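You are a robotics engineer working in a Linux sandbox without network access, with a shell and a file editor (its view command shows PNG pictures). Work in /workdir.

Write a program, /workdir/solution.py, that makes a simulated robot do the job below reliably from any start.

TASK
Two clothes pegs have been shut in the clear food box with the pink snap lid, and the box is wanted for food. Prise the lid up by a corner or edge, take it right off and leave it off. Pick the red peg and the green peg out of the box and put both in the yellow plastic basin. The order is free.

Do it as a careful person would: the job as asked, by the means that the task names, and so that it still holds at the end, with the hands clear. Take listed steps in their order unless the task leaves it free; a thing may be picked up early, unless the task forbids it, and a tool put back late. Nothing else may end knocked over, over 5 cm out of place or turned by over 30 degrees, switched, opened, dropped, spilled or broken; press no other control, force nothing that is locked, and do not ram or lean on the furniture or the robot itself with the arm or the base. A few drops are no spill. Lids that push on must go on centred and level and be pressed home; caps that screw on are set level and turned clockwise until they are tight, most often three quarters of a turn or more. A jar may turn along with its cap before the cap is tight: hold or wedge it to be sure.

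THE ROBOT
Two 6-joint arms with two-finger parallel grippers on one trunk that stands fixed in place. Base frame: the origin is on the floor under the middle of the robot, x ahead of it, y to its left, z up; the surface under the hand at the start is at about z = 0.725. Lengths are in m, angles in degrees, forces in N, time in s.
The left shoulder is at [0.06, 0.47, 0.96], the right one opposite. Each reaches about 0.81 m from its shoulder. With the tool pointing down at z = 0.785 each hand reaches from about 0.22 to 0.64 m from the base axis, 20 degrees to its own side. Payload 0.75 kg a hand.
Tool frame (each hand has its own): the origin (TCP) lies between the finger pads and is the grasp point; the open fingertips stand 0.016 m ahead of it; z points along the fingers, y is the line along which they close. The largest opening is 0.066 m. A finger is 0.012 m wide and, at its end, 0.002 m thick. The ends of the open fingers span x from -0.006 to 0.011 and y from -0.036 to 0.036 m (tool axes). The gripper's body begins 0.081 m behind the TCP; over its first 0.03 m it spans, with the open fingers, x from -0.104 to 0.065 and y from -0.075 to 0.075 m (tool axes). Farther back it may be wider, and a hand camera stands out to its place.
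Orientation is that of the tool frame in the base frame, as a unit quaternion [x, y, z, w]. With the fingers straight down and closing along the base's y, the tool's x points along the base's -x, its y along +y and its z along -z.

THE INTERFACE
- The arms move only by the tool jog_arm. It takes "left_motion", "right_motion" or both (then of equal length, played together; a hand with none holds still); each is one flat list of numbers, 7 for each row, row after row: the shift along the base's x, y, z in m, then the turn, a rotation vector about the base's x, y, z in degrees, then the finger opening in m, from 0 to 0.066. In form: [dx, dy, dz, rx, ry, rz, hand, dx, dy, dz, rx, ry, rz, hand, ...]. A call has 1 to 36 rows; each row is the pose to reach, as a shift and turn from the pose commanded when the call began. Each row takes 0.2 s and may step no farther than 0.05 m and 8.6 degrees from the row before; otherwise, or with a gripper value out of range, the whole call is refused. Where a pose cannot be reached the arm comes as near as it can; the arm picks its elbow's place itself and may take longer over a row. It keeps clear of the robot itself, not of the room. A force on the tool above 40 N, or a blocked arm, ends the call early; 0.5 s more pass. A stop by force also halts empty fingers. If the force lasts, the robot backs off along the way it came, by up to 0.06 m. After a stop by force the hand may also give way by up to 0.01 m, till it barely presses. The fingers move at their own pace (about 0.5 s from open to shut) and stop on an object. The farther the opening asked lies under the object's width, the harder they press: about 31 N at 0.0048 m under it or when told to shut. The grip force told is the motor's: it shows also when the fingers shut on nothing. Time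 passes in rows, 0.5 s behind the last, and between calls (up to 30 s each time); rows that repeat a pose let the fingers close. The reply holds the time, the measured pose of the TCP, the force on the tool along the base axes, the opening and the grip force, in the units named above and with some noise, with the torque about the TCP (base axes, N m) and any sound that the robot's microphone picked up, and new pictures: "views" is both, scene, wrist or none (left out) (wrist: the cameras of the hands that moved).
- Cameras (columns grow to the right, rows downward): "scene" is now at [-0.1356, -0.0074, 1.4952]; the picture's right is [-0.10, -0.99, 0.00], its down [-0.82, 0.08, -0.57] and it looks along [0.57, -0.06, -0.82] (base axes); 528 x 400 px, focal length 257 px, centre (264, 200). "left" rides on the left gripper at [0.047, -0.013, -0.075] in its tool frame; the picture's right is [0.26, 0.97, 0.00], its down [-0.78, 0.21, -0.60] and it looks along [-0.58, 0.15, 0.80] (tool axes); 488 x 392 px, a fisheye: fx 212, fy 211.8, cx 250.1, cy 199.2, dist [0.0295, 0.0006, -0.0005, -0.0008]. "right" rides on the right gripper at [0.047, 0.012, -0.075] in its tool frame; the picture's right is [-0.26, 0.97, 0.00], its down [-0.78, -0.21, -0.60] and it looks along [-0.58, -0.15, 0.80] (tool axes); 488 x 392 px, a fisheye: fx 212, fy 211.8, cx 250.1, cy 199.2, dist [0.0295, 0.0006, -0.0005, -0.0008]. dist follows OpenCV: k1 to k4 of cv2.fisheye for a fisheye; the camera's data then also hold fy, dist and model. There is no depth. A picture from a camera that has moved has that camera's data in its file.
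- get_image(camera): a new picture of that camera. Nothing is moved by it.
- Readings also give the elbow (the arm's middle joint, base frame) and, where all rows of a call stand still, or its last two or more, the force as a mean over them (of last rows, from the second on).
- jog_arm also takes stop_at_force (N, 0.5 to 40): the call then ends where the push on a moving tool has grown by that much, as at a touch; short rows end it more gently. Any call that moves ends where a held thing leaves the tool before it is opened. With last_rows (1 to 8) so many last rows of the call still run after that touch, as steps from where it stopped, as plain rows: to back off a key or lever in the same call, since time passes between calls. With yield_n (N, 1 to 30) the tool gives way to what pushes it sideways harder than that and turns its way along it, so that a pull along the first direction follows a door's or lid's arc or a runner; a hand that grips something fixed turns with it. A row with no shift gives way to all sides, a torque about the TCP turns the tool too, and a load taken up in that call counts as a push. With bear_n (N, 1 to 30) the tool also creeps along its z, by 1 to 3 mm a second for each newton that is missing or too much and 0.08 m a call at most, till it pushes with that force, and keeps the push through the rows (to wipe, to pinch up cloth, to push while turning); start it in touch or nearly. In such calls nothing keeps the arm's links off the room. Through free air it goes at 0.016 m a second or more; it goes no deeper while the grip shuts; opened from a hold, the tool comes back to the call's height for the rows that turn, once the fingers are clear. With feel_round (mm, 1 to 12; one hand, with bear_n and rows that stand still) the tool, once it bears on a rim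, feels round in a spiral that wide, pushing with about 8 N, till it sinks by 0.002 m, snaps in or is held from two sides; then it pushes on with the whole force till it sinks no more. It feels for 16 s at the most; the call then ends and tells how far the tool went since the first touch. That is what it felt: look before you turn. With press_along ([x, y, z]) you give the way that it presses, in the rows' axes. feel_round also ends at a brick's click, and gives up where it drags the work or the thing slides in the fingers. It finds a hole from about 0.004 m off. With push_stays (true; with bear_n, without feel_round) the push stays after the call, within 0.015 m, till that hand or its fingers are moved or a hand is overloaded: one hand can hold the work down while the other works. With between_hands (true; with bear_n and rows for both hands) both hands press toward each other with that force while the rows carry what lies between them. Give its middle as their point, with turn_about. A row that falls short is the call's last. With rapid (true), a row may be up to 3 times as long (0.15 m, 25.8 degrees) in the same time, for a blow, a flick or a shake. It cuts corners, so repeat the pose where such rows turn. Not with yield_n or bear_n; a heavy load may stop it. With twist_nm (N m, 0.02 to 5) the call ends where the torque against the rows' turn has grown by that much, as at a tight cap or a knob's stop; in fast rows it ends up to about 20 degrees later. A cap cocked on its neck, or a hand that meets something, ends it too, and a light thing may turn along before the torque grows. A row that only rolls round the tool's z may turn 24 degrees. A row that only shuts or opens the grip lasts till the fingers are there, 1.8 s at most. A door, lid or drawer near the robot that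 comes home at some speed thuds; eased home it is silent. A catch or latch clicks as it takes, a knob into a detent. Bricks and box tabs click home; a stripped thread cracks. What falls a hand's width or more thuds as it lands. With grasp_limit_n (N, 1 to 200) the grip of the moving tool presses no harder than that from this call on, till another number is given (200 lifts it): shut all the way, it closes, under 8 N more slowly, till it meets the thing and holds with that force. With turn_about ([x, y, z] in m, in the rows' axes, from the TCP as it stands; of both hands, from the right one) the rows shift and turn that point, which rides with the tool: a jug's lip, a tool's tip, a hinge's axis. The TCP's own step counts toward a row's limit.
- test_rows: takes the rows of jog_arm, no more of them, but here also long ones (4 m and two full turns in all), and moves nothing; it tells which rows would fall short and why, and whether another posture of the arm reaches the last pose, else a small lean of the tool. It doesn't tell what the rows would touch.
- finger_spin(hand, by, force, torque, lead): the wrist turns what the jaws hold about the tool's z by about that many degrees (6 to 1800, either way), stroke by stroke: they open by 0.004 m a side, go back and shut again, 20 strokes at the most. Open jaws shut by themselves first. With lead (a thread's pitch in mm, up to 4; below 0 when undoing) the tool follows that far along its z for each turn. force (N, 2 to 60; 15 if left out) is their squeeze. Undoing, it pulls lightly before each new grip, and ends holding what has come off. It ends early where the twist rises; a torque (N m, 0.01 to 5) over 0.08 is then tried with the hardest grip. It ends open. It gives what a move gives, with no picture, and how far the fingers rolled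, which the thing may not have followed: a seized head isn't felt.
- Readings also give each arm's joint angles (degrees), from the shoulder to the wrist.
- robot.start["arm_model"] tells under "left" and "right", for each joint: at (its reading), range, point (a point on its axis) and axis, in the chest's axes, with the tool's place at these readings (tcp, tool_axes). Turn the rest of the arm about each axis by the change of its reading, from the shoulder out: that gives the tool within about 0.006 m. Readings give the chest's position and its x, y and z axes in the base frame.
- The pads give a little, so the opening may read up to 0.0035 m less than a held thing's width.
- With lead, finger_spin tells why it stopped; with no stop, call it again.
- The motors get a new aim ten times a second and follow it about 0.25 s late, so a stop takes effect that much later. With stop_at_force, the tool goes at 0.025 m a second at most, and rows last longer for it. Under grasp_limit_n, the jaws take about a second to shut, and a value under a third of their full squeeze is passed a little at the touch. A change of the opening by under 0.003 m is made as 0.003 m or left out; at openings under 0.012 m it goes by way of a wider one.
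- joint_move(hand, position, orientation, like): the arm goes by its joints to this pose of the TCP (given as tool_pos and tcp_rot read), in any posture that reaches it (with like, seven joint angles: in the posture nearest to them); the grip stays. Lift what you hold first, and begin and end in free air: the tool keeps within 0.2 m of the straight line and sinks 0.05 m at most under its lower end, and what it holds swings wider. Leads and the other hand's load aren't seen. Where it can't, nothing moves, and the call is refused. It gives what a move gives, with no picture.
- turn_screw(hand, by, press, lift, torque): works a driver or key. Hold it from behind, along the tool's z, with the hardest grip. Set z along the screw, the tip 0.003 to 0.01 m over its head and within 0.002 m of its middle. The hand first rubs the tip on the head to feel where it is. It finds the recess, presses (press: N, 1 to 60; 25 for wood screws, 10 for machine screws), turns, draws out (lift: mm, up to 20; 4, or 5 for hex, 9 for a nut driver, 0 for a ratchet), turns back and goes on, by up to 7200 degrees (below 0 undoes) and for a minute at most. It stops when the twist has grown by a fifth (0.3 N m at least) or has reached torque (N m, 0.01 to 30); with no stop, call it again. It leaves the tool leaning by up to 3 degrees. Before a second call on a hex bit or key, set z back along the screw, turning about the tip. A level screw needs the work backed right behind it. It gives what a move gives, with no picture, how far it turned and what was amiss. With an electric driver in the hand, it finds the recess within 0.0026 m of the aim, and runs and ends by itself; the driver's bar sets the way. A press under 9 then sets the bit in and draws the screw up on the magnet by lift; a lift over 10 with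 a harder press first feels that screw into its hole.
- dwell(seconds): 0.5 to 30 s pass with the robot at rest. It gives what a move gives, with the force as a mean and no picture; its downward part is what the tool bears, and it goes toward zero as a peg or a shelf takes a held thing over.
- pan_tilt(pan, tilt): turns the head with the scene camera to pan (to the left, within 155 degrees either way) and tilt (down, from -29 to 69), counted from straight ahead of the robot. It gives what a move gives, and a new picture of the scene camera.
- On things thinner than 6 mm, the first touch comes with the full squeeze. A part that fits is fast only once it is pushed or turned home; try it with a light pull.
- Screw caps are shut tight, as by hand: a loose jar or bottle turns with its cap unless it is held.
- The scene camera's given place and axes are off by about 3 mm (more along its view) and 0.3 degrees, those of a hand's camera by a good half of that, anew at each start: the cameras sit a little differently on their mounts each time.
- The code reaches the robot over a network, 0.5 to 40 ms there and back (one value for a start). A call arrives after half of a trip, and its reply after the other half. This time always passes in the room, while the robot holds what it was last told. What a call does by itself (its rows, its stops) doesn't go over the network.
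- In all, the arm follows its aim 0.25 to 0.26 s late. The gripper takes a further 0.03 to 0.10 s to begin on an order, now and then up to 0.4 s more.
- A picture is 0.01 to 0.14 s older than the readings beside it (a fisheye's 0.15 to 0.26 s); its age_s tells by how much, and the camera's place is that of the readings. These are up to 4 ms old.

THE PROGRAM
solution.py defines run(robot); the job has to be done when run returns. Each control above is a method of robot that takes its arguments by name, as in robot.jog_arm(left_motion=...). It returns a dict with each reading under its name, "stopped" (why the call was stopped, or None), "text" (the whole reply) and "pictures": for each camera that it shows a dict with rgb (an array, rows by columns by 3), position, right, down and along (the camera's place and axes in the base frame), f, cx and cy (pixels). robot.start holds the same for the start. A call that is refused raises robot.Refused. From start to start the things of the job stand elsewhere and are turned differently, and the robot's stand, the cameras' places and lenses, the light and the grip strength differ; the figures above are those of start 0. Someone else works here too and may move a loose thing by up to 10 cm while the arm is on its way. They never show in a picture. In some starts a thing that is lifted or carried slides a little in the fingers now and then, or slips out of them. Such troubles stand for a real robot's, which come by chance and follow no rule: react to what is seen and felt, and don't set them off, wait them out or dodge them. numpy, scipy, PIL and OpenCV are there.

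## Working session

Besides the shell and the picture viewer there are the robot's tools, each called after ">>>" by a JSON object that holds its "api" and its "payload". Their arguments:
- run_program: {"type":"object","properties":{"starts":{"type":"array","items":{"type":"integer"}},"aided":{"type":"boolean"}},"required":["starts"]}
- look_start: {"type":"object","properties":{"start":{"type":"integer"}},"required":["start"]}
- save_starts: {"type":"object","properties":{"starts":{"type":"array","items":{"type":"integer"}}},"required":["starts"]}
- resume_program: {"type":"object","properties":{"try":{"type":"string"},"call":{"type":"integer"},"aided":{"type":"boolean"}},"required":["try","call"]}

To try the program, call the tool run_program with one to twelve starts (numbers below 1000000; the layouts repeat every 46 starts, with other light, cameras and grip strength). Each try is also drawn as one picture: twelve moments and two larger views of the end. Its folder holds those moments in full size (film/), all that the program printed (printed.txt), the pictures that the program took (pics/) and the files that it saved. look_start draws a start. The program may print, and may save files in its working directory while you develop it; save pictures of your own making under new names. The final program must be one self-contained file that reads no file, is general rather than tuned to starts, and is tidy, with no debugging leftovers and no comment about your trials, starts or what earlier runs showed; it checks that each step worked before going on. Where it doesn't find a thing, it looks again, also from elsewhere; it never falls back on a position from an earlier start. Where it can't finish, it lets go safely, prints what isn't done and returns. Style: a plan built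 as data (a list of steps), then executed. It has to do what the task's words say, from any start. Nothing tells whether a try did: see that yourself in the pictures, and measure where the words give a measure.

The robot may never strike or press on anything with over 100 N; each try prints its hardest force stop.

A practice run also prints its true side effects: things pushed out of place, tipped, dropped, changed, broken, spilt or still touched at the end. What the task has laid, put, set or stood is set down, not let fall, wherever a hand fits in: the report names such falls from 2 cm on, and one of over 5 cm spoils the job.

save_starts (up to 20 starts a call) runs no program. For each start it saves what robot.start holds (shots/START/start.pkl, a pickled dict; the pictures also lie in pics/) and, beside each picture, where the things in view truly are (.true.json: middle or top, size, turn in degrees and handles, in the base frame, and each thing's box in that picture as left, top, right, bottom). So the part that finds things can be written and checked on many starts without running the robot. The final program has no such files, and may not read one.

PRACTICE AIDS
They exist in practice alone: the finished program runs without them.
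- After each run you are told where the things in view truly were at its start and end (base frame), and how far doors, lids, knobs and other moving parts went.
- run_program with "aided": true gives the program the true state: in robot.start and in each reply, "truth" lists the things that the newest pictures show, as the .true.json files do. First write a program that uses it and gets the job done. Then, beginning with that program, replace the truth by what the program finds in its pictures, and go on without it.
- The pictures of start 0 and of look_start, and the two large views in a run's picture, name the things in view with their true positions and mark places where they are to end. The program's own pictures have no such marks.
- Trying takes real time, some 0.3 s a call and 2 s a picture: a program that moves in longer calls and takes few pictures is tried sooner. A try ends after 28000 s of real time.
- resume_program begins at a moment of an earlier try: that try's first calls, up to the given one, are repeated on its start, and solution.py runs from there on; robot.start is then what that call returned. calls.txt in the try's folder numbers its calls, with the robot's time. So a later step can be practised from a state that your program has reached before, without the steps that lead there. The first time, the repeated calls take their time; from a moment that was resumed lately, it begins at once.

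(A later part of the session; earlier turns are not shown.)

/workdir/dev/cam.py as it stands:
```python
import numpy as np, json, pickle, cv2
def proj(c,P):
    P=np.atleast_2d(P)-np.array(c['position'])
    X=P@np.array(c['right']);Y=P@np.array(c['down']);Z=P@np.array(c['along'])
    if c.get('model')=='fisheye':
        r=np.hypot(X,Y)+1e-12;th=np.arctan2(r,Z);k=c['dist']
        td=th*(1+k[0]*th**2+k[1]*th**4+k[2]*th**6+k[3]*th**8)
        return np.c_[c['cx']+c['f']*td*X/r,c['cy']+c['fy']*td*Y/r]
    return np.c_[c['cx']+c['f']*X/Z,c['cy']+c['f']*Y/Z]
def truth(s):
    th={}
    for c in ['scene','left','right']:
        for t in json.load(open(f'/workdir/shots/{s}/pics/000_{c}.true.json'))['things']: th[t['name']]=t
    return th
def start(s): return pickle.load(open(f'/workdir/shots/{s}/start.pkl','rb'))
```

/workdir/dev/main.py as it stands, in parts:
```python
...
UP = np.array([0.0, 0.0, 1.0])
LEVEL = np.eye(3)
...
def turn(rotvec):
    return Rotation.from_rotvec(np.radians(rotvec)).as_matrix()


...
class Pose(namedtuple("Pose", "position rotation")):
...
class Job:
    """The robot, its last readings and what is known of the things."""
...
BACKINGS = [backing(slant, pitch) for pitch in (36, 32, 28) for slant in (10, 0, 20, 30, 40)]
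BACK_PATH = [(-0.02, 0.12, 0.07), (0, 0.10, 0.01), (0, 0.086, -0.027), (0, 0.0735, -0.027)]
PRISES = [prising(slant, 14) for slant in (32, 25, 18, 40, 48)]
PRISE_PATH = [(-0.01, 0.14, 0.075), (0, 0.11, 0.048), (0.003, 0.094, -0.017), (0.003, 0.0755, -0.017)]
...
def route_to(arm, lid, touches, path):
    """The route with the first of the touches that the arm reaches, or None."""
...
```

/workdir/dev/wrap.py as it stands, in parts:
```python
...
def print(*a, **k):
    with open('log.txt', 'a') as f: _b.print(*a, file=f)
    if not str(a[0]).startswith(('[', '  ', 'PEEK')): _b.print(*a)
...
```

```bash
cd /workdir; cut -c1-175 runs/092_start264/log.txt | sed 's/| basin[^|]*//' | grep -v "FIND.*basin" | sed -n 101,175p; for r in 080_start264 080_start266 092_start266 075_start266; do echo $r; grep -E "PIC.*scene|prise_lid<<module> l" runs/$r/log.txt | cut -c1-110 | head -12; done
```

```text
  PIC #16 left box [366, 228, 789] 90 0 | peg [358, 222, 769] 90 0 | peg [382, 242, 769] 90 0 | lid [366, 228, 816] 90 0 | peg [601, 525, 730] 90 
   FIND #16 lid ([384, 237, 807], [1.5, -0.3, 1.4], 'moved', [-2, -4, -1]) 0.0
[118.2] prise_lid<<module> l [3, -19, -70] -> [386, 336, 789] F [-14, 9, 25] 0.008 q   
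[119.1] prise_lid<<module> l [1, -2, -2] -> [386, 336, 789] F [-19, 15, 32] 0.008 q   
[120.1] prise_lid<<module> l [1, -2, -2] -> [386, 331, 788] F [-18, 11, 26] 0.008 q   
[121.1] prise_lid<<module> l [-4, -18, -2] -> [386, 330, 787] F [0, -2, -6] 0.008 q   stopped in row 3 (left hand): the force on the tool passed its limit at 40 N (the reading
prise the lid up: stopped in row 3 (left hand): the force on the tool passed its limit at 40 N (the readings are from after the stop); the commanded pose is now the measured o
[122.6] regroup<<module> l [-21, 43, 21] -> [366, 372, 807] F [6, 0, -15] 0.008 q   
[124.2] regroup<<module> r [-4, -44, 43] -> [362, 126, 846] F [7, 15, -9] 0.066 q   
[125.7] travel<park l [0, 0, 139] -> [365, 373, 944] F [-1, -2, -10] 0.008 q   
[129.3] swing<travel l JM -> [314, 568, 970] F [-11, -5, -6] 0.008 q [-21, -13, 119, 0, 75, -21]  
[130.2] travel<park l [3, 2, 4] -> [316, 570, 973] F [-9, -4, -6] 0.008 q   
[131.7] travel<park r [-35, -72, 95] -> [330, 58, 949] F [7, 12, -5] 0.066 q   
[134.7] swing<travel r JM -> [319, -569, 967] F [12, -4, 0] 0.066 q [-21, -12, 118, 0, 75, -21]  
[135.7] travel<park r [-3, 0, 11] -> [315, -571, 977] F [10, -4, -1] 0.066 q   
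  PIC #17 scene box [374, 228, 789] 91 0 | peg [365, 222, 769] 91 0 | peg [389, 242, 769] 91 0 | peg [601, 525, 730] 90 0 | lid [374, 228, 816] 91
   FIND #17 lid ([372, 230, 818], [1.3, -1.8, 1.4], 'moved', [-128, 230, 2]) 0.0
[140.5] swing<travel l JM -> [360, 371, 939] F [5, -1, 4] 0.008 q [-22, -1, 153, -86, -71, -31]  
[141.6] travel<begin l [-1, 0, -46] -> [358, 372, 894] F [5, 1, 5] 0.008 q   
[144.6] swing<travel r JM -> [333, 104, 930] F [-6, -11, 4] 0.066 q [58, 30, 90, 80, 19, 158]  
[145.6] travel<begin r [10, 21, -21] -> [343, 125, 907] F [-6, -13, 4] 0.066 q   
[146.5] look<sight r [0, 0, 0] -> [344, 126, 907] F [-5, -12, 5] 0.066 q   
  PIC #18 right box [374, 228, 789] 91 0 | peg [365, 222, 769] 91 0 | peg [389, 242, 769] 91 0 | lid [374, 228, 816] 91 0 | peg [601, 525, 730] 90
   FIND #18 lid ([378, 222, 816], [1.4, 4.8, -1.4], 'moved', [6, -8, -1]) 0.1
[147.7] prise_lid<<module> r [30, 13, -59] -> [370, 138, 849] F [-9, -13, 6] 0.066 q   
[148.7] look<see_lid r [0, 0, 0] -> [370, 139, 849] F [-10, -12, 6] 0.066 q   
  PIC #19 right box [374, 228, 789] 91 0 | peg [365, 222, 769] 91 0 | peg [389, 242, 769] 91 0 | lid [374, 228, 816] 91 0 | peg [601, 525, 730] 90
   FIND #19 lid ([384, 223, 818], [1.2, 5.1, -1.6], 'moved', [6, 1, 2]) 0.1
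[150.1] prise_lid<<module> r [1, 19, -31] -> [373, 156, 817] F [-9, -13, 7] 0.066 q   
[151.2] prise_lid<<module> r [1, 12, 0] -> [374, 169, 817] F [-7, -15, 7] 0.066 q   
[152.2] look<sight l [0, 0, 0] -> [357, 371, 893] F [0, -1, 5] 0.008 q   
  PIC #20 left box [374, 228, 789] 91 0 | peg [389, 243, 769] 91 0 | lid [374, 228, 816] 91 0 | peg [601, 525, 730] 90 0
   FIND #20 lid ([393, 241, 808], [1.4, -0.7, 2.9], 'moved', [20, 11, -9]) 0.1
[154.0] prise_lid<<module> l [35, -19, -34] -> [389, 352, 859] F [-9, 2, 8] 0.008 q   
[154.9] look<see_lid l [0, 0, 0] -> [389, 352, 859] F [-10, -1, 8] 0.008 q   
  PIC #21 left box [374, 229, 789] 91 0 | peg [365, 223, 769] 91 0 | peg [389, 243, 769] 91 0 | lid [374, 229, 816] 91 0 | peg [601, 525, 730] 90 
   FIND #21 lid ([392, 237, 807], [1.5, -0.4, 2.3], 'moved', [-1, -4, -1]) 0.0
[157.2] prise_lid<<module> l [5, -18, -68] -> [395, 335, 792] F [-15, 5, 19] 0.008 q   
[158.1] prise_lid<<module> l [-1, -1, -2] -> [394, 334, 792] F [-14, 6, 26] 0.008 q   
[159.2] prise_lid<<module> l [-4, -19, -4] -> [393, 318, 786] F [0, 12, 13] 0.008 q   
[160.3] prise_lid<<module> l [5, -2, 11] -> [392, 314, 787] F [-5, 7, -11] 0.008 q   
[161.3] prise_lid<<module> l [5, 2, 4] -> [393, 314, 788] F [-13, 3, -8] 0.008 q   
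[162.8] jog_both<clamp_box l [-8, -3, -7] -> [393, 313, 789] F [0, 6, 3] 0.008 q   
[162.8] jog_both<clamp_box r [-4, 4, 8] -> [374, 169, 816] F [-3, -8, 2] 0.066 q   
[164.4] jog_both<clamp_box l [-1, -2, 0] -> [393, 314, 789] F [0, 8, 0] 0.0078 q   
[164.4] jog_both<clamp_box r [-3, 3, 6] -> [373, 170, 816] F [-2, -7, 2] 0.066 q   
[165.9] jog_both<clamp_box l [-3, -5, 0] -> [393, 314, 789] F [-6, 13, -3] 0.0078 q   
[165.9] jog_both<clamp_box r [-8, 6, 8] -> [373, 170, 816] F [1, -9, -3] 0.066 q   
[167.5] jog_both<clamp_box l [-5, -7, -1] -> [394, 314, 789] F [-5, 27, 2] 0.0076 q   
[167.5] jog_both<clamp_box r [-11, 6, 5] -> [371, 171, 816] F [0, -20, 0] 0.066 q   
[169.1] jog_both<clamp_box l [-1, -2, 0] -> [394, 314, 789] F [-4, 26, 0] 0.0076 q   
[169.1] jog_both<clamp_box r [0, 0, 0] -> [371, 171, 816] F [0, -20, 0] 0.066 q   
[170.6] jog_both<clamp_box l [-1, -2, 0] -> [394, 314, 789] F [-3, 30, 4] 0.0076 q   
[170.6] jog_both<clamp_box r [0, 0, 0] -> [372, 171, 816] F [0, -19, 1] 0.066 q   
  CLAMP 27 [[-3.0, 30.0, 4.0], [0.0, -19.0, 1.0]]
[172.2] grip<prise_lid l [0, 0, 0] -> [395, 314, 789] F [-5, 29, 2] 0.02 q  pop 
[173.7] grip<prise_lid l [0, 0, 0] -> [396, 314, 791] F [-9, 27, 3] 0.0274 q   
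[175.2] jog_both<prise_lid l [19, 21, 7] -> [394, 313, 791] F [-10, -1, -8] 0.0292 q   
[175.2] jog_both<prise_lid r [25, -18, -26] -> [376, 168, 816] F [1, -1, 3] 0.066 q   
[176.5] slide<prise_lid r [5, -14, 19] -> [376, 154, 811] F [8, 16, -10] 0.066 q   
[178.0] grip<prise_lid l [0, 0, 0] -> [394, 312, 792] F [-10, -1, -7] 0.0083 q   
[179.5] slide<prise_lid l [2, 31, 1] -> [398, 342, 793] F [-8, -2, -7] 0.0083 q   
[180.5] slide<prise_lid l [-7, 0, -2] -> [395, 343, 792] F [2, 0, -13] 0.0083 q   
[182.0] prise_lid<<module> r [-6, -42, 26] -> [372, 114, 842] F [9, 14, -8] 0.066 q   
[183.7] travel<park l [0, 0, 149] -> [395, 343, 939] F [1, 0, -9] 0.0083 q   
[187.5] swing<travel l JM -> [318, 571, 967] F [12, 4, 1] 0.0083 q [-21, -12, 118, 0, 75, -21]  
[188.5] travel<park l [-2, -1, 10] -> [317, 570, 977] F [12, 4, 1] 0.0083 q   
[190.0] travel<park r [-38, -70, 96] -> [337, 48, 945] F [7, 13, -6] 0.066 q   
[193.0] swing<travel r JM -> [319, -569, 967] F [12, -4, 0] 0.066 q [-21, -12, 118, 0, 75, -21]  
[193.9] travel<park r [-3, -1, 10] -> [316, -570, 977] F [12, -2, 2] 0.066 q   
  PIC #22 scene box [384, 226, 789] 93 0 | peg [376, 220, 769] 93 0 | peg [400, 241, 769] 93 0 | peg [601, 525, 730] 90 0 | lid [385, 226, 817] 94
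   FIND #22 lid ([384, 228, 818], [1.3, -1.7, 5.2], 'moved', [-116, 228, 2]) 0.0
[197.3] swing<travel l JM -> [364, 130, 928] F [-16, 26, -5] 0.0083 q [57, 47, 47, -22, 116, -36]  
[198.6] travel<begin l [16, -16, -63] -> [379, 117, 866] F [-16, 25, 0] 0.0361 q   
[199.5] look<sight l [0, 0, 0] -> [379, 116, 866] F [-11, 16, 2] 0.0361 q   
080_start264
  PIC #1 scene box [400, 331, 789] 90 0 | basin [360, 72, 751] -71 0 | lid [400, 331, 816] 90 0 | peg [601, 52
  PIC #3 scene box [366, 331, 789] 89 0 | basin [360, 72, 751] -71 0 | lid [366, 331, 816] 89 0 | peg [601, 52
  PIC #5 scene box [363, 245, 789] 89 0 | basin [360, 72, 751] -71 0 | lid [363, 245, 816] 89 0
[63.2] prise_lid<<module> l [34, -19, -33] -> [381, 369, 858] F [-6, 0, 8] 0.008 q   
[66.1] prise_lid<<module> l [6, -17, -67] -> [387, 352, 792] F [-5, 0, 9] 0.008 q   
[67.1] prise_lid<<module> l [-5, -1, -2] -> [386, 351, 789] F [3, 0, 5] 0.008 q   
[68.2] prise_lid<<module> l [-1, -19, 1] -> [386, 336, 789] F [1, 11, 8] 0.008 q   
[69.1] prise_lid<<module> l [4, -2, 10] -> [385, 332, 791] F [-2, 7, -13] 0.008 q   
  PIC #10 scene box [363, 237, 789] 93 0 | peg [354, 234, 769] 93 0 | basin [360, 72, 751] -71 0 | peg [376, 2
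  PIC #12 scene box [366, 335, 789] 95 0 | basin [360, 72, 751] -71 0 | lid [367, 335, 817] 95 0 | peg [601, 5
  PIC #15 scene box [367, 330, 789] 95 0 | peg [358, 327, 769] 95 0 | basin [360, 72, 751] -71 0 | peg [380, 3
080_start266
  PIC #1 scene box [400, 336, 789] 90 0 | basin [483, -14, 751] -139 0 | lid [400, 336, 816] 90 0 | peg [601, 
  PIC #3 scene box [366, 337, 789] 89 0 | basin [483, -14, 751] -139 0 | lid [366, 337, 816] 89 0 | peg [601, 
  PIC #5 scene box [363, 270, 789] 95 0 | basin [483, -14, 751] -139 0 | lid [363, 270, 816] 95 0
[64.3] prise_lid<<module> l [30, -6, -28] -> [370, 395, 864] F [-7, -1, 9] 0.008 q   
[65.3] prise_lid<<module> l [-5, 0, -3] -> [369, 395, 863] F [1, -1, 7] 0.008 q   
[68.3] prise_lid<<module> l [9, -17, -68] -> [372, 380, 796] F [-4, 0, 10] 0.008 q   
[69.2] prise_lid<<module> l [2, -1, 0] -> [375, 378, 795] F [-3, 1, 10] 0.008 q   
[70.3] prise_lid<<module> l [-4, -21, 0] -> [376, 362, 794] F [5, 5, 4] 0.0078 q   
[71.4] prise_lid<<module> l [4, -1, 8] -> [377, 361, 794] F [1, 6, -12] 0.008 q   
  PIC #10 scene box [360, 267, 789] 95 0 | peg [353, 261, 769] 94 0 | basin [483, -14, 751] -139 0 | peg [375,
  PIC #12 scene box [359, 334, 789] 95 0 | basin [483, -14, 751] -139 0 | lid [359, 333, 817] 96 0 | peg [601,
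  PIC #14 scene box [394, 334, 789] 89 0 | basin [483, -14, 751] -139 0 | lid [394, 334, 817] 90 0 | peg [601,
092_start266
  PIC #1 scene box [400, 336, 789] 90 0 | basin [483, -14, 751] -139 0 | lid [400, 336, 816] 90 0 | peg [601, 
  PIC #3 scene box [370, 337, 789] 89 0 | basin [483, -14, 751] -139 0 | lid [370, 337, 816] 89 0 | peg [601, 
  PIC #5 scene box [368, 269, 789] 94 0 | basin [483, -14, 751] -139 0 | lid [368, 269, 816] 94 0
[65.3] prise_lid<<module> l [30, -5, -30] -> [374, 398, 863] F [-6, -2, 8] 0.008 q   
[68.2] prise_lid<<module> l [6, -20, -68] -> [382, 378, 797] F [-4, 0, 11] 0.008 q   
[69.2] prise_lid<<module> l [-6, -1, -2] -> [381, 378, 793] F [6, 1, 6] 0.008 q   
[70.1] prise_lid<<module> l [4, 2, 9] -> [380, 379, 795] F [4, 0, -16] 0.008 q   
[71.3] prise_lid<<module> l [2, -19, 1] -> [382, 363, 795] F [3, 5, -15] 0.008 q   
[72.2] prise_lid<<module> l [0, -2, 1] -> [383, 361, 796] F [0, 7, -14] 0.008 q   
  PIC #10 scene box [366, 265, 789] 95 0 | peg [357, 260, 769] 94 0 | basin [483, -14, 751] -139 0 | peg [380,
  PIC #12 scene box [369, 349, 789] 94 0 | basin [483, -14, 751] -139 0 | lid [369, 348, 817] 95 0 | peg [601,
  PIC #15 scene box [369, 345, 789] 94 0 | peg [361, 339, 769] 93 0 | basin [483, -14, 751] -139 0 | peg [384,
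075_start266
  PIC #1 scene box [400, 336, 789] 90 0 | basin [483, -14, 751] -139 0 | lid [400, 336, 816] 90 0 | peg [601, 
  PIC #3 scene box [364, 337, 789] 89 0 | basin [483, -14, 751] -139 0 | lid [364, 337, 816] 89 0 | peg [601, 
  PIC #5 scene box [361, 270, 789] 95 0 | basin [483, -14, 751] -139 0 | lid [361, 270, 816] 95 0
[64.1] prise_lid<<module> l [31, -6, -30] -> [366, 394, 865] F [-7, 0, 7] 0.008 q   
[65.0] prise_lid<<module> l [-1, 1, -2] -> [366, 394, 862] F [-4, -3, 8] 0.008 q   
[68.0] prise_lid<<module> l [5, -14, -66] -> [369, 383, 796] F [-5, 0, 9] 0.008 q   
[69.0] prise_lid<<module> l [2, -2, 1] -> [371, 381, 796] F [-3, 1, 6] 0.008 q   
[70.1] prise_lid<<module> l [-3, -21, 0] -> [372, 363, 796] F [6, 4, 4] 0.008 q   
  PIC #10 scene box [358, 273, 789] 97 0 | peg [350, 267, 769] 97 0 | basin [483, -14, 751] -139 0 | peg [372,
  PIC #12 scene box [350, 333, 789] 97 0 | basin [483, -14, 751] -139 0 | lid [351, 332, 817] 98 0 | peg [601,
  PIC #14 scene box [350, 333, 789] 97 0 | basin [483, -14, 751] -139 0 | lid [351, 332, 817] 98 0 | peg [601,
  PIC #16 scene box [350, 333, 789] 97 0 | basin [483, -14, 751] -139 0 | lid [351, 332, 817] 98 0 | peg [601,
```

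```bash
cd /workdir; cat > dev/t49.py <<'E'
import sys,numpy as np
sys.path.insert(0,'dev')
from main import *
from cam import truth,start
class R: Refused=RuntimeError
r=R(); r.start=start(34); job=Job(r); job.basin=Pose(np.array([0.36,0.072,0.776]),LEVEL)
for x in (0.365,0.375):
  print('x',x)
  for hd in (-6,-3,-1.3,0,1.5,3,6):
    row=[]
    for y in np.arange(0.22,0.3,0.005):
        lid=Pose(np.array([x,y,0.818]),turn([1.3,-1.8,0])@turn(hd*UP))
        p=route_to(job.left,lid,PRISES,PRISE_PATH); b=route_to(job.right,lid,BACKINGS,BACK_PATH)
        ix=lambda r,T: '--' if r is None else '%2d'%[k for k,t in enumerate(T) if t is r.touch][0]
        row.append(ix(p,PRISES)[1]+'/'+ix(b,BACKINGS))
    print('%5.1f'%hd,*row)
print('     ',*['%4d'%round(y*1000) for y in np.arange(0.22,0.3,0.005)])
E
python3 dev/t49.py
```

```text
x 0.365
 -6.0 0/11 0/11 0/11 0/11 0/11 0/-- 0/-- 0/-- 0/-- 0/ 1 0/ 1 0/ 1 0/-- 0/-- 0/-- 0/--
 -3.0 0/10 0/10 0/11 0/-- 0/-- 0/-- 0/-- 0/-- 0/-- 0/-- 0/ 1 0/-- 0/ 0 0/-- 0/-- 0/--
 -1.3 0/10 0/10 0/10 0/10 0/10 0/10 0/-- 0/-- 0/-- 0/-- 0/-- 0/-- 0/ 0 0/-- 0/-- 0/--
  0.0 0/ 5 0/ 5 0/ 5 0/ 5 0/ 5 0/10 0/10 0/10 0/10 0/10 0/-- 0/-- 0/-- 0/-- 0/-- 0/--
  1.5 0/ 5 0/ 5 0/ 5 0/ 5 0/ 5 0/10 0/10 0/10 0/10 0/10 0/10 0/10 0/10 0/-- 0/-- 0/--
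  3.0 0/ 5 0/ 5 0/ 5 0/ 5 0/ 5 0/10 0/10 0/10 0/10 0/10 0/10 0/10 0/10 0/-- 0/-- 0/--
  6.0 0/ 5 0/ 5 0/ 5 0/ 5 0/ 5 0/10 0/10 0/10 0/10 0/10 0/10 0/10 0/-- 0/-- 0/-- 0/--
x 0.375
 -6.0 0/11 0/11 0/11 0/11 0/-- 0/-- 0/-- 0/-- 0/-- 0/ 1 0/ 1 0/-- 0/-- 0/-- 0/-- 0/--
 -3.0 0/10 0/10 0/10 0/-- 0/-- 0/-- 0/-- 0/-- 0/-- 0/-- 0/-- 0/ 0 0/-- 0/-- 0/-- 0/--
 -1.3 0/ 5 0/ 5 0/10 0/10 0/10 0/10 0/10 0/10 0/-- 0/-- 0/-- 0/-- 0/-- 0/-- 0/-- 0/--
  0.0 0/ 5 0/ 5 0/ 5 0/ 5 0/ 5 0/10 0/10 0/10 0/10 0/10 0/10 0/10 0/-- 0/-- 0/-- 0/--
  1.5 0/ 5 0/ 5 0/ 5 0/ 5 0/ 5 0/10 0/10 0/10 0/10 0/10 0/10 0/10 0/-- 0/-- 0/-- 0/--
  3.0 0/ 5 0/ 5 0/ 5 0/ 5 0/10 0/10 0/10 0/10 0/10 0/10 0/10 0/10 0/-- 0/-- 0/-- 0/--
  6.0 0/ 5 0/ 5 0/ 5 0/ 5 0/10 0/10 0/10 0/10 0/10 0/10 0/10 0/-- 0/-- 0/-- 0/-- 0/--
       220  225  230  235  240  245  250  255  260  265  270  275  280  285  290  295
```

```bash
cd /workdir; wc -l dev/main.py; sed -n 1,330p dev/main.py
```

```text
1284 dev/main.py
"""Prise the lid off the food box and put the two clothes pegs in the basin.

The head camera tells roughly where things are.  Each contact is then aimed
with the camera of the hand that makes it, by fitting the outline of a model
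of the thing, so that the errors of that arm's readings cancel out.
Lengths are in metres, angles in degrees, forces in newtons.
"""

from collections import namedtuple

import cv2
import numpy as np
from scipy.ndimage import distance_transform_edt, map_coordinates
from scipy.optimize import least_squares
from scipy.spatial.transform import Rotation


class Setback(Exception):
    """A step did not work out; it may be tried again."""


class Refusal(Setback):
    """The robot refused a call, so nothing has moved."""


# ------------------------------------------------------------------ geometry

UP = np.array([0.0, 0.0, 1.0])
LEVEL = np.eye(3)
STILL = np.zeros(6)  # a move is a shift followed by a rotation vector


def unit(vector):
    return np.asarray(vector, float) / np.linalg.norm(vector)


def turn(rotvec):
    return Rotation.from_rotvec(np.radians(rotvec)).as_matrix()


def rotvec_of(rotation):
    return np.degrees(Rotation.from_matrix(rotation).as_rotvec())


def bearing(vector):
    return np.degrees(np.arctan2(vector[1], vector[0]))


def elevation(vector):
    return np.degrees(np.arctan2(vector[2], np.hypot(vector[0], vector[1])))


def apart(a, b):
    """Distance on the table plane."""
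    return np.hypot(a[0] - b[0], a[1] - b[1])


def frame(z, near_x):
    z = unit(z)
    x = unit(near_x - z * (near_x @ z))
    return np.c_[x, np.cross(z, x), z]


def aim(heading, pitch, roll=0):
    """Tool orientation with the fingers `pitch` below the horizon; at roll 0 the camera is under them."""
    return turn(heading * UP) @ turn([0, 90 + pitch, 0]) @ turn(roll * UP)


class Pose(namedtuple("Pose", "position rotation")):
    def at(self, points):
        """Points of this frame in the base frame."""
        return self.position + np.asarray(points) @ self.rotation.T

    def local(self, points):
        return (np.asarray(points) - self.position) @ self.rotation

    def carry(self, pose):
        """A pose of this frame in the base frame."""
        return Pose(self.at(pose.position), self.rotation @ pose.rotation)

    def inverse(self):
        return Pose(self.local(np.zeros(3)), self.rotation.T)

    def moved(self, move):
        return Pose(self.position + move[:3], turn(move[3:]) @ self.rotation)

    def move_to(self, other):
        return np.r_[other.position - self.position, rotvec_of(other.rotation @ self.rotation.T)]

    @property
    def heading(self):
        return bearing(self.rotation[:, 0])

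    def levelled(self):
        return Pose(self.position, turn(self.heading * UP))


# -------------------------------------------------------------------- things

TABLE_Z = 0.725
BOX_FLOOR_Z = TABLE_Z + 0.039
LID_Z = TABLE_Z + 0.091
BASIN_DEPTH = 0.047
BASIN_RIM_Z = TABLE_Z + 0.051
PEG_HEIGHT = 0.010


def ring(half_x, half_y, z, power=2):
    """A superellipse: a circle, or with a higher power a rounded rectangle."""
    angles = np.linspace(0, 2 * np.pi, 48, endpoint=False)
    c, s = np.cos(angles), np.sin(angles)
    radius = (np.abs(c) ** power + np.abs(s) ** power) ** (-1 / power)
    return np.c_[half_x * radius * c, half_y * radius * s, np.full(len(c), z)]


def prism(corners, height):
    return np.array([(x, y, z) for x, y in corners for z in (-height / 2, height / 2)])


# A shape is a union of convex bodies.  `tint` picks its pixels from log(R/G) and log(B/G),
# `contrast` weighs R, G and B so that it stands out, and `headings` are the ways its
# x axis may lie against the long axis of its silhouette.
Shape = namedtuple("Shape", "name bodies tint contrast headings")

LID = Shape(
    "lid",
    [np.vstack([ring(0.0568, 0.0789, -0.0047, 5), ring(0.0573, 0.0794, 0.0034, 5),
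                ring(0.0566, 0.0787, 0.0046, 5)])],
    lambda red, blue: (red > 0.1) & (red + blue > 0.25) & (blue > 0.17 * red),
    (1, -2, 1), (-90,))
BASIN = Shape(
    "basin",
    [np.vstack([ring(0.07, 0.07, -0.001), ring(0.07, 0.07, -0.004), ring(0.044, 0.044, -0.05)])],
    lambda red, blue: (blue < -0.55) & (red > 0) & (red < 0.08 - 0.28 * blue),
    (0.5, 0.5, -1), (0,))
PEG_BODIES = [  # the nose points along x
    prism([(0.031, 0.0043), (0.031, -0.0043), (-0.002, -0.0066), (-0.002, 0.0066)], PEG_HEIGHT),
    prism([(-0.031, 0.0112), (-0.031, 0.0078), (-0.002, 0), (0.002, 0), (0, 0.0065)], PEG_HEIGHT),
    prism([(-0.031, -0.0112), (-0.031, -0.0078), (-0.002, 0), (0.002, 0), (0, -0.0065)], PEG_HEIGHT)]
PEGS = {
    "red": Shape("red peg", PEG_BODIES,
                 lambda red, blue: (red > 0.36) & (blue < 0.15 * red) & (blue > -0.45 * red),
                 (1, -1.3, 0.3), (0, 180)),
    "green": Shape("green peg", PEG_BODIES,
                   lambda red, blue: (red < -0.18) & (blue < 0.4 * red),
                   (-1, 1, 0), (0, 180))}


# -------------------------------------------------------------------- vision

# Corners of one finger in the tool frame, with its pad at y = 0.
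FINGER = np.array([
    (0.0085, 0, 0.016), (-0.001, 0, 0.016), (0.0085, 0.002, 0.016), (0.022, 0, -0.04),
    (-0.015, 0, -0.06), (0.028, 0, -0.058), (0.022, 0.018, -0.035), (-0.015, 0.018, -0.035),
    (0.028, 0.03, -0.058), (0.028, 0.03, -0.045)])


def disc(radius):
    return cv2.getStructuringElement(cv2.MORPH_ELLIPSE, (2 * radius + 1, 2 * radius + 1))


def grown(mask, radius=1):
    return cv2.dilate(mask.astype(np.uint8), disc(radius)) > 0


def white_balance(rgb):
    """Channel gains that make the bright surfaces of a picture grey."""
    pixels = rgb.reshape(-1, 3).astype(float) + 1
    bright = pixels[pixels[:, 1] >= np.percentile(pixels[:, 1], 70)]
    return np.median(bright[:, 1:2] / bright, axis=0)


class Picture:
    def __init__(self, data, gains):
        self.origin = np.array(data["position"])
        self.axes = np.c_[data["right"], data["down"], data["along"]]
        self.focal = np.array([data["f"], data.get("fy", data["f"])])
        self.centre = np.array([data["cx"], data["cy"]]) - 0.5
        self.fisheye = [*data["dist"][::-1], 1] if data.get("model") == "fisheye" else None
        self.rgb = (data["rgb"] * gains).astype(np.float32)
        smooth = cv2.GaussianBlur(self.rgb, (0, 0), 0.8) + 5
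        self.red, self.blue = (np.log(smooth[..., k] / smooth[..., 1]) for k in (0, 2))
        self.brightness = smooth.max(axis=2)
        rows, columns = np.indices(self.red.shape)
        self.hidden = np.ones(self.red.shape, bool)
        self.hidden[4:-4, 4:-4] = False
        if self.fisheye:
            self.hidden |= np.hypot(columns - self.centre[0], rows - self.centre[1]) > 238

    def project(self, points):
        local = (np.atleast_2d(points) - self.origin) @ self.axes
        off_axis = np.hypot(local[:, 0], local[:, 1]) + 1e-12
        angle = np.arctan2(off_axis, local[:, 2])
        radius = angle * np.polyval(self.fisheye, angle ** 2) if self.fisheye else np.tan(angle)
        return self.centre + self.focal * local[:, :2] * (radius / off_axis)[:, None]

    def rays(self, pixels):
        flat = (np.atleast_2d(pixels) - self.centre) / self.focal
        radius = np.hypot(flat[:, 0], flat[:, 1]) + 1e-12
        angle = np.arctan(radius)
        for _ in range(8 if self.fisheye else 0):
            angle = radius / np.polyval(self.fisheye, angle ** 2)
        return np.c_[flat * (np.sin(angle) / radius)[:, None], np.cos(angle)] @ self.axes.T

    def on_level(self, pixels, z):
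        """Where the rays of these pixels come down to the height z."""
        rays = self.rays(pixels)
        return self.origin + rays * ((z - self.origin[2]) / np.minimum(rays[:, 2], -0.05))[:, None]

    def silhouette(self, bodies):
        mask = np.zeros(self.red.shape, np.uint8)
        for points in bodies:
            cv2.fillConvexPoly(mask, cv2.convexHull(self.project(points).round().astype(np.int32)), 1)
        return mask

    def hide(self, bodies):
        blend = np.linspace(0, 1, 6)[:, None, None, None]  # a fisheye bends the edges between corners
        dense = [(body[:, None] * blend + body[None] * (1 - blend)).reshape(-1, 3) for body in bodies]
        self.hidden |= grown(self.silhouette(dense), 5)

    def blobs(self, shape, least=6):
        """Connected patches of the shape's colour, as masks, the largest first."""
        mask = (shape.tint(self.red, self.blue) & (self.brightness > 35)).astype(np.uint8)
        count, labels = cv2.connectedComponents(cv2.morphologyEx(mask, cv2.MORPH_CLOSE, disc(2)))
        sizes = np.bincount(labels[mask > 0], minlength=count)
        return [labels == k for k in np.argsort(-sizes)[:8] if k and sizes[k] >= least]

    def outline(self, shape, blob):
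        """Points on the free edge of a blob, to a fraction of a pixel."""
        contours = cv2.findContours(blob.astype(np.uint8), cv2.RETR_EXTERNAL, cv2.CHAIN_APPROX_NONE)[0]
        contour = max(contours, key=len)[:, 0]
        free = ~self.hidden[contour[:, 1], contour[:, 0]]
        if len(shape.bodies) == 1:  # dents in a convex thing's outline belong to what lies before it
            hull = cv2.convexHull(contour)
            free &= [cv2.pointPolygonTest(hull, point, True) < 2.5 for point in contour.astype(float).tolist()]
        tangent = np.roll(contour, -3, axis=0) - np.roll(contour, 3, axis=0)
        normal = tangent[:, ::-1] * [-1, 1] / (np.linalg.norm(tangent, axis=1, keepdims=True) + 1e-9)
        offsets = np.arange(-3.5, 3.6, 0.25)
        probes = contour[:, None] + normal[:, None] * offsets[None, :, None]
        profile = map_coordinates(self.rgb @ np.float32(shape.contrast), [probes[..., 1], probes[..., 0]],
                                  order=1, mode="nearest")
        inner, outer = profile[:, :10].mean(axis=1), profile[:, -5:].mean(axis=1)
        share = np.clip((profile - outer[:, None]) / np.maximum(inner - outer, 1)[:, None], 0, 1)
        edge = contour + normal * (offsets[0] + 0.25 * (share.sum(axis=1) - 0.5))[:, None]
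        return edge[free & (inner - outer > 15)]


def angle_outside(origin, rays, body):
    """How far each ray passes outside a convex body, in radians (negative inside)."""
    corners = body - origin
    corners /= np.linalg.norm(corners, axis=1, keepdims=True)
    view = frame(corners.mean(axis=0), np.array([0.3, 0.5, 0.8]))
    flat = corners @ view
    hull = corners[cv2.convexHull(np.float32(1000 * flat[:, :2] / flat[:, 2:]), returnPoints=False)[:, 0]]
    normals = np.cross(hull, np.roll(hull, -1, axis=0))
    normals /= np.linalg.norm(normals, axis=1, keepdims=True) + 1e-12
    return (rays @ (normals * -np.sign(normals @ view[:, 2])[:, None]).T).max(axis=1)


def fit_outline(picture, shape, edge, guess, spread):
    """The pose near `guess` (by `spread`: millimetres and degrees) whose outline follows `edge`."""
    rays = picture.rays(edge)

    def posed(change):
        return Pose(guess.position + change[:3] / 1000, turn(change[3:]) @ guess.rotation)

    def misfit(change, tolerance):
        pose = posed(change)
        gaps = np.min([angle_outside(picture.origin, rays, pose.at(body)) for body in shape.bodies], axis=0)
        gaps = (gaps * picture.focal[0] + 0.3) / tolerance
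        return np.r_[0.5 * np.sign(gaps) * np.sqrt(np.log1p(gaps ** 2)), change / spread]

    change = np.zeros(6)
    for tolerance in (20, 4, 1):
        change = least_squares(misfit, change, args=(tolerance,), max_nfev=20, ftol=1e-4).x
    return posed(change)


def blob_poses(picture, shape, blob, z):
    """Level poses at the height z that lie along a blob."""
    points = picture.on_level(np.argwhere(blob)[:, ::-1], z)
    middle = points.mean(axis=0)
    long_axis = np.linalg.eigh(np.cov((points - middle)[:, :2].T))[1][:, 1]
    heading = bearing(long_axis) % 180
    return [Pose(middle, turn((heading + offset) * UP)) for offset in shape.headings]


def find(picture, shape, guess, spread, within, share=0.6):
    """The pose of the shape if the picture shows that share of it so near the guess, else None."""
    best, best_match = None, share
    shown = ~picture.hidden
    expected = picture.silhouette([guess.at(body) for body in shape.bodies]) > 0
    blobs = picture.blobs(shape, least=max(6, (expected & shown).sum() // 12))
    for blob in blobs[:4]:
        edge = picture.outline(shape, blob)
        if len(edge) < 20:
            continue
        guesses = [guess] if (blob & expected).any() else []
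        guesses += [pose for pose in blob_poses(picture, shape, blob, guess.position[2])
                    if apart(pose.position, guess.position) < within]
        for start in guesses:
            pose = fit_outline(picture, shape, edge, start, np.array(spread, float))
            model = picture.silhouette([pose.at(body) for body in shape.bodies]) > 0
            seen = blob | (model & np.any(blobs, axis=0))
            either = (model | seen) & shown
            match = (either & grown(model) & grown(seen)).sum() / max(either.sum(), 1)
            if match > best_match and np.linalg.norm(pose.position - guess.position) < within:
                best, best_match = pose, match
            if best_match > 0.9:
                return best
    return best


class TableMap:
    """How far each place within the arms' reach is from anything that is not bare table."""

    CELL = 0.005

    def __init__(self, picture, beside):
        xs, ys = np.arange(0.15, 0.9, self.CELL), np.arange(-0.7, 1.0, self.CELL)
        self.corner = np.array([xs[0], ys[0]])
        self.points = np.stack(np.broadcast_arrays(xs[:, None], ys[None], TABLE_Z), axis=-1)
        pixels = picture.project(self.points.reshape(-1, 3)).T[::-1]
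        look = np.stack([map_coordinates(layer, pixels, order=1, cval=9).reshape(len(xs), len(ys))
                         for layer in (picture.red, picture.blue, np.log(picture.brightness))], axis=-1)
        distance = np.linalg.norm(self.points[..., :2] - beside[:2], axis=-1)
        around = (distance > 0.17) & (distance < 0.26) & (self.points[..., 0] > beside[0] - 0.1)
        odd = look - np.median(look[around], axis=0)
        bare = (np.abs(odd[..., :2]) < [0.07, 0.1]).all(axis=-1) & (odd[..., 2] > -0.3) & (odd[..., 2] < 0.5)
        labels = cv2.connectedComponents(cv2.morphologyEx(bare.astype(np.uint8), cv2.MORPH_OPEN, disc(1)))[1]
```

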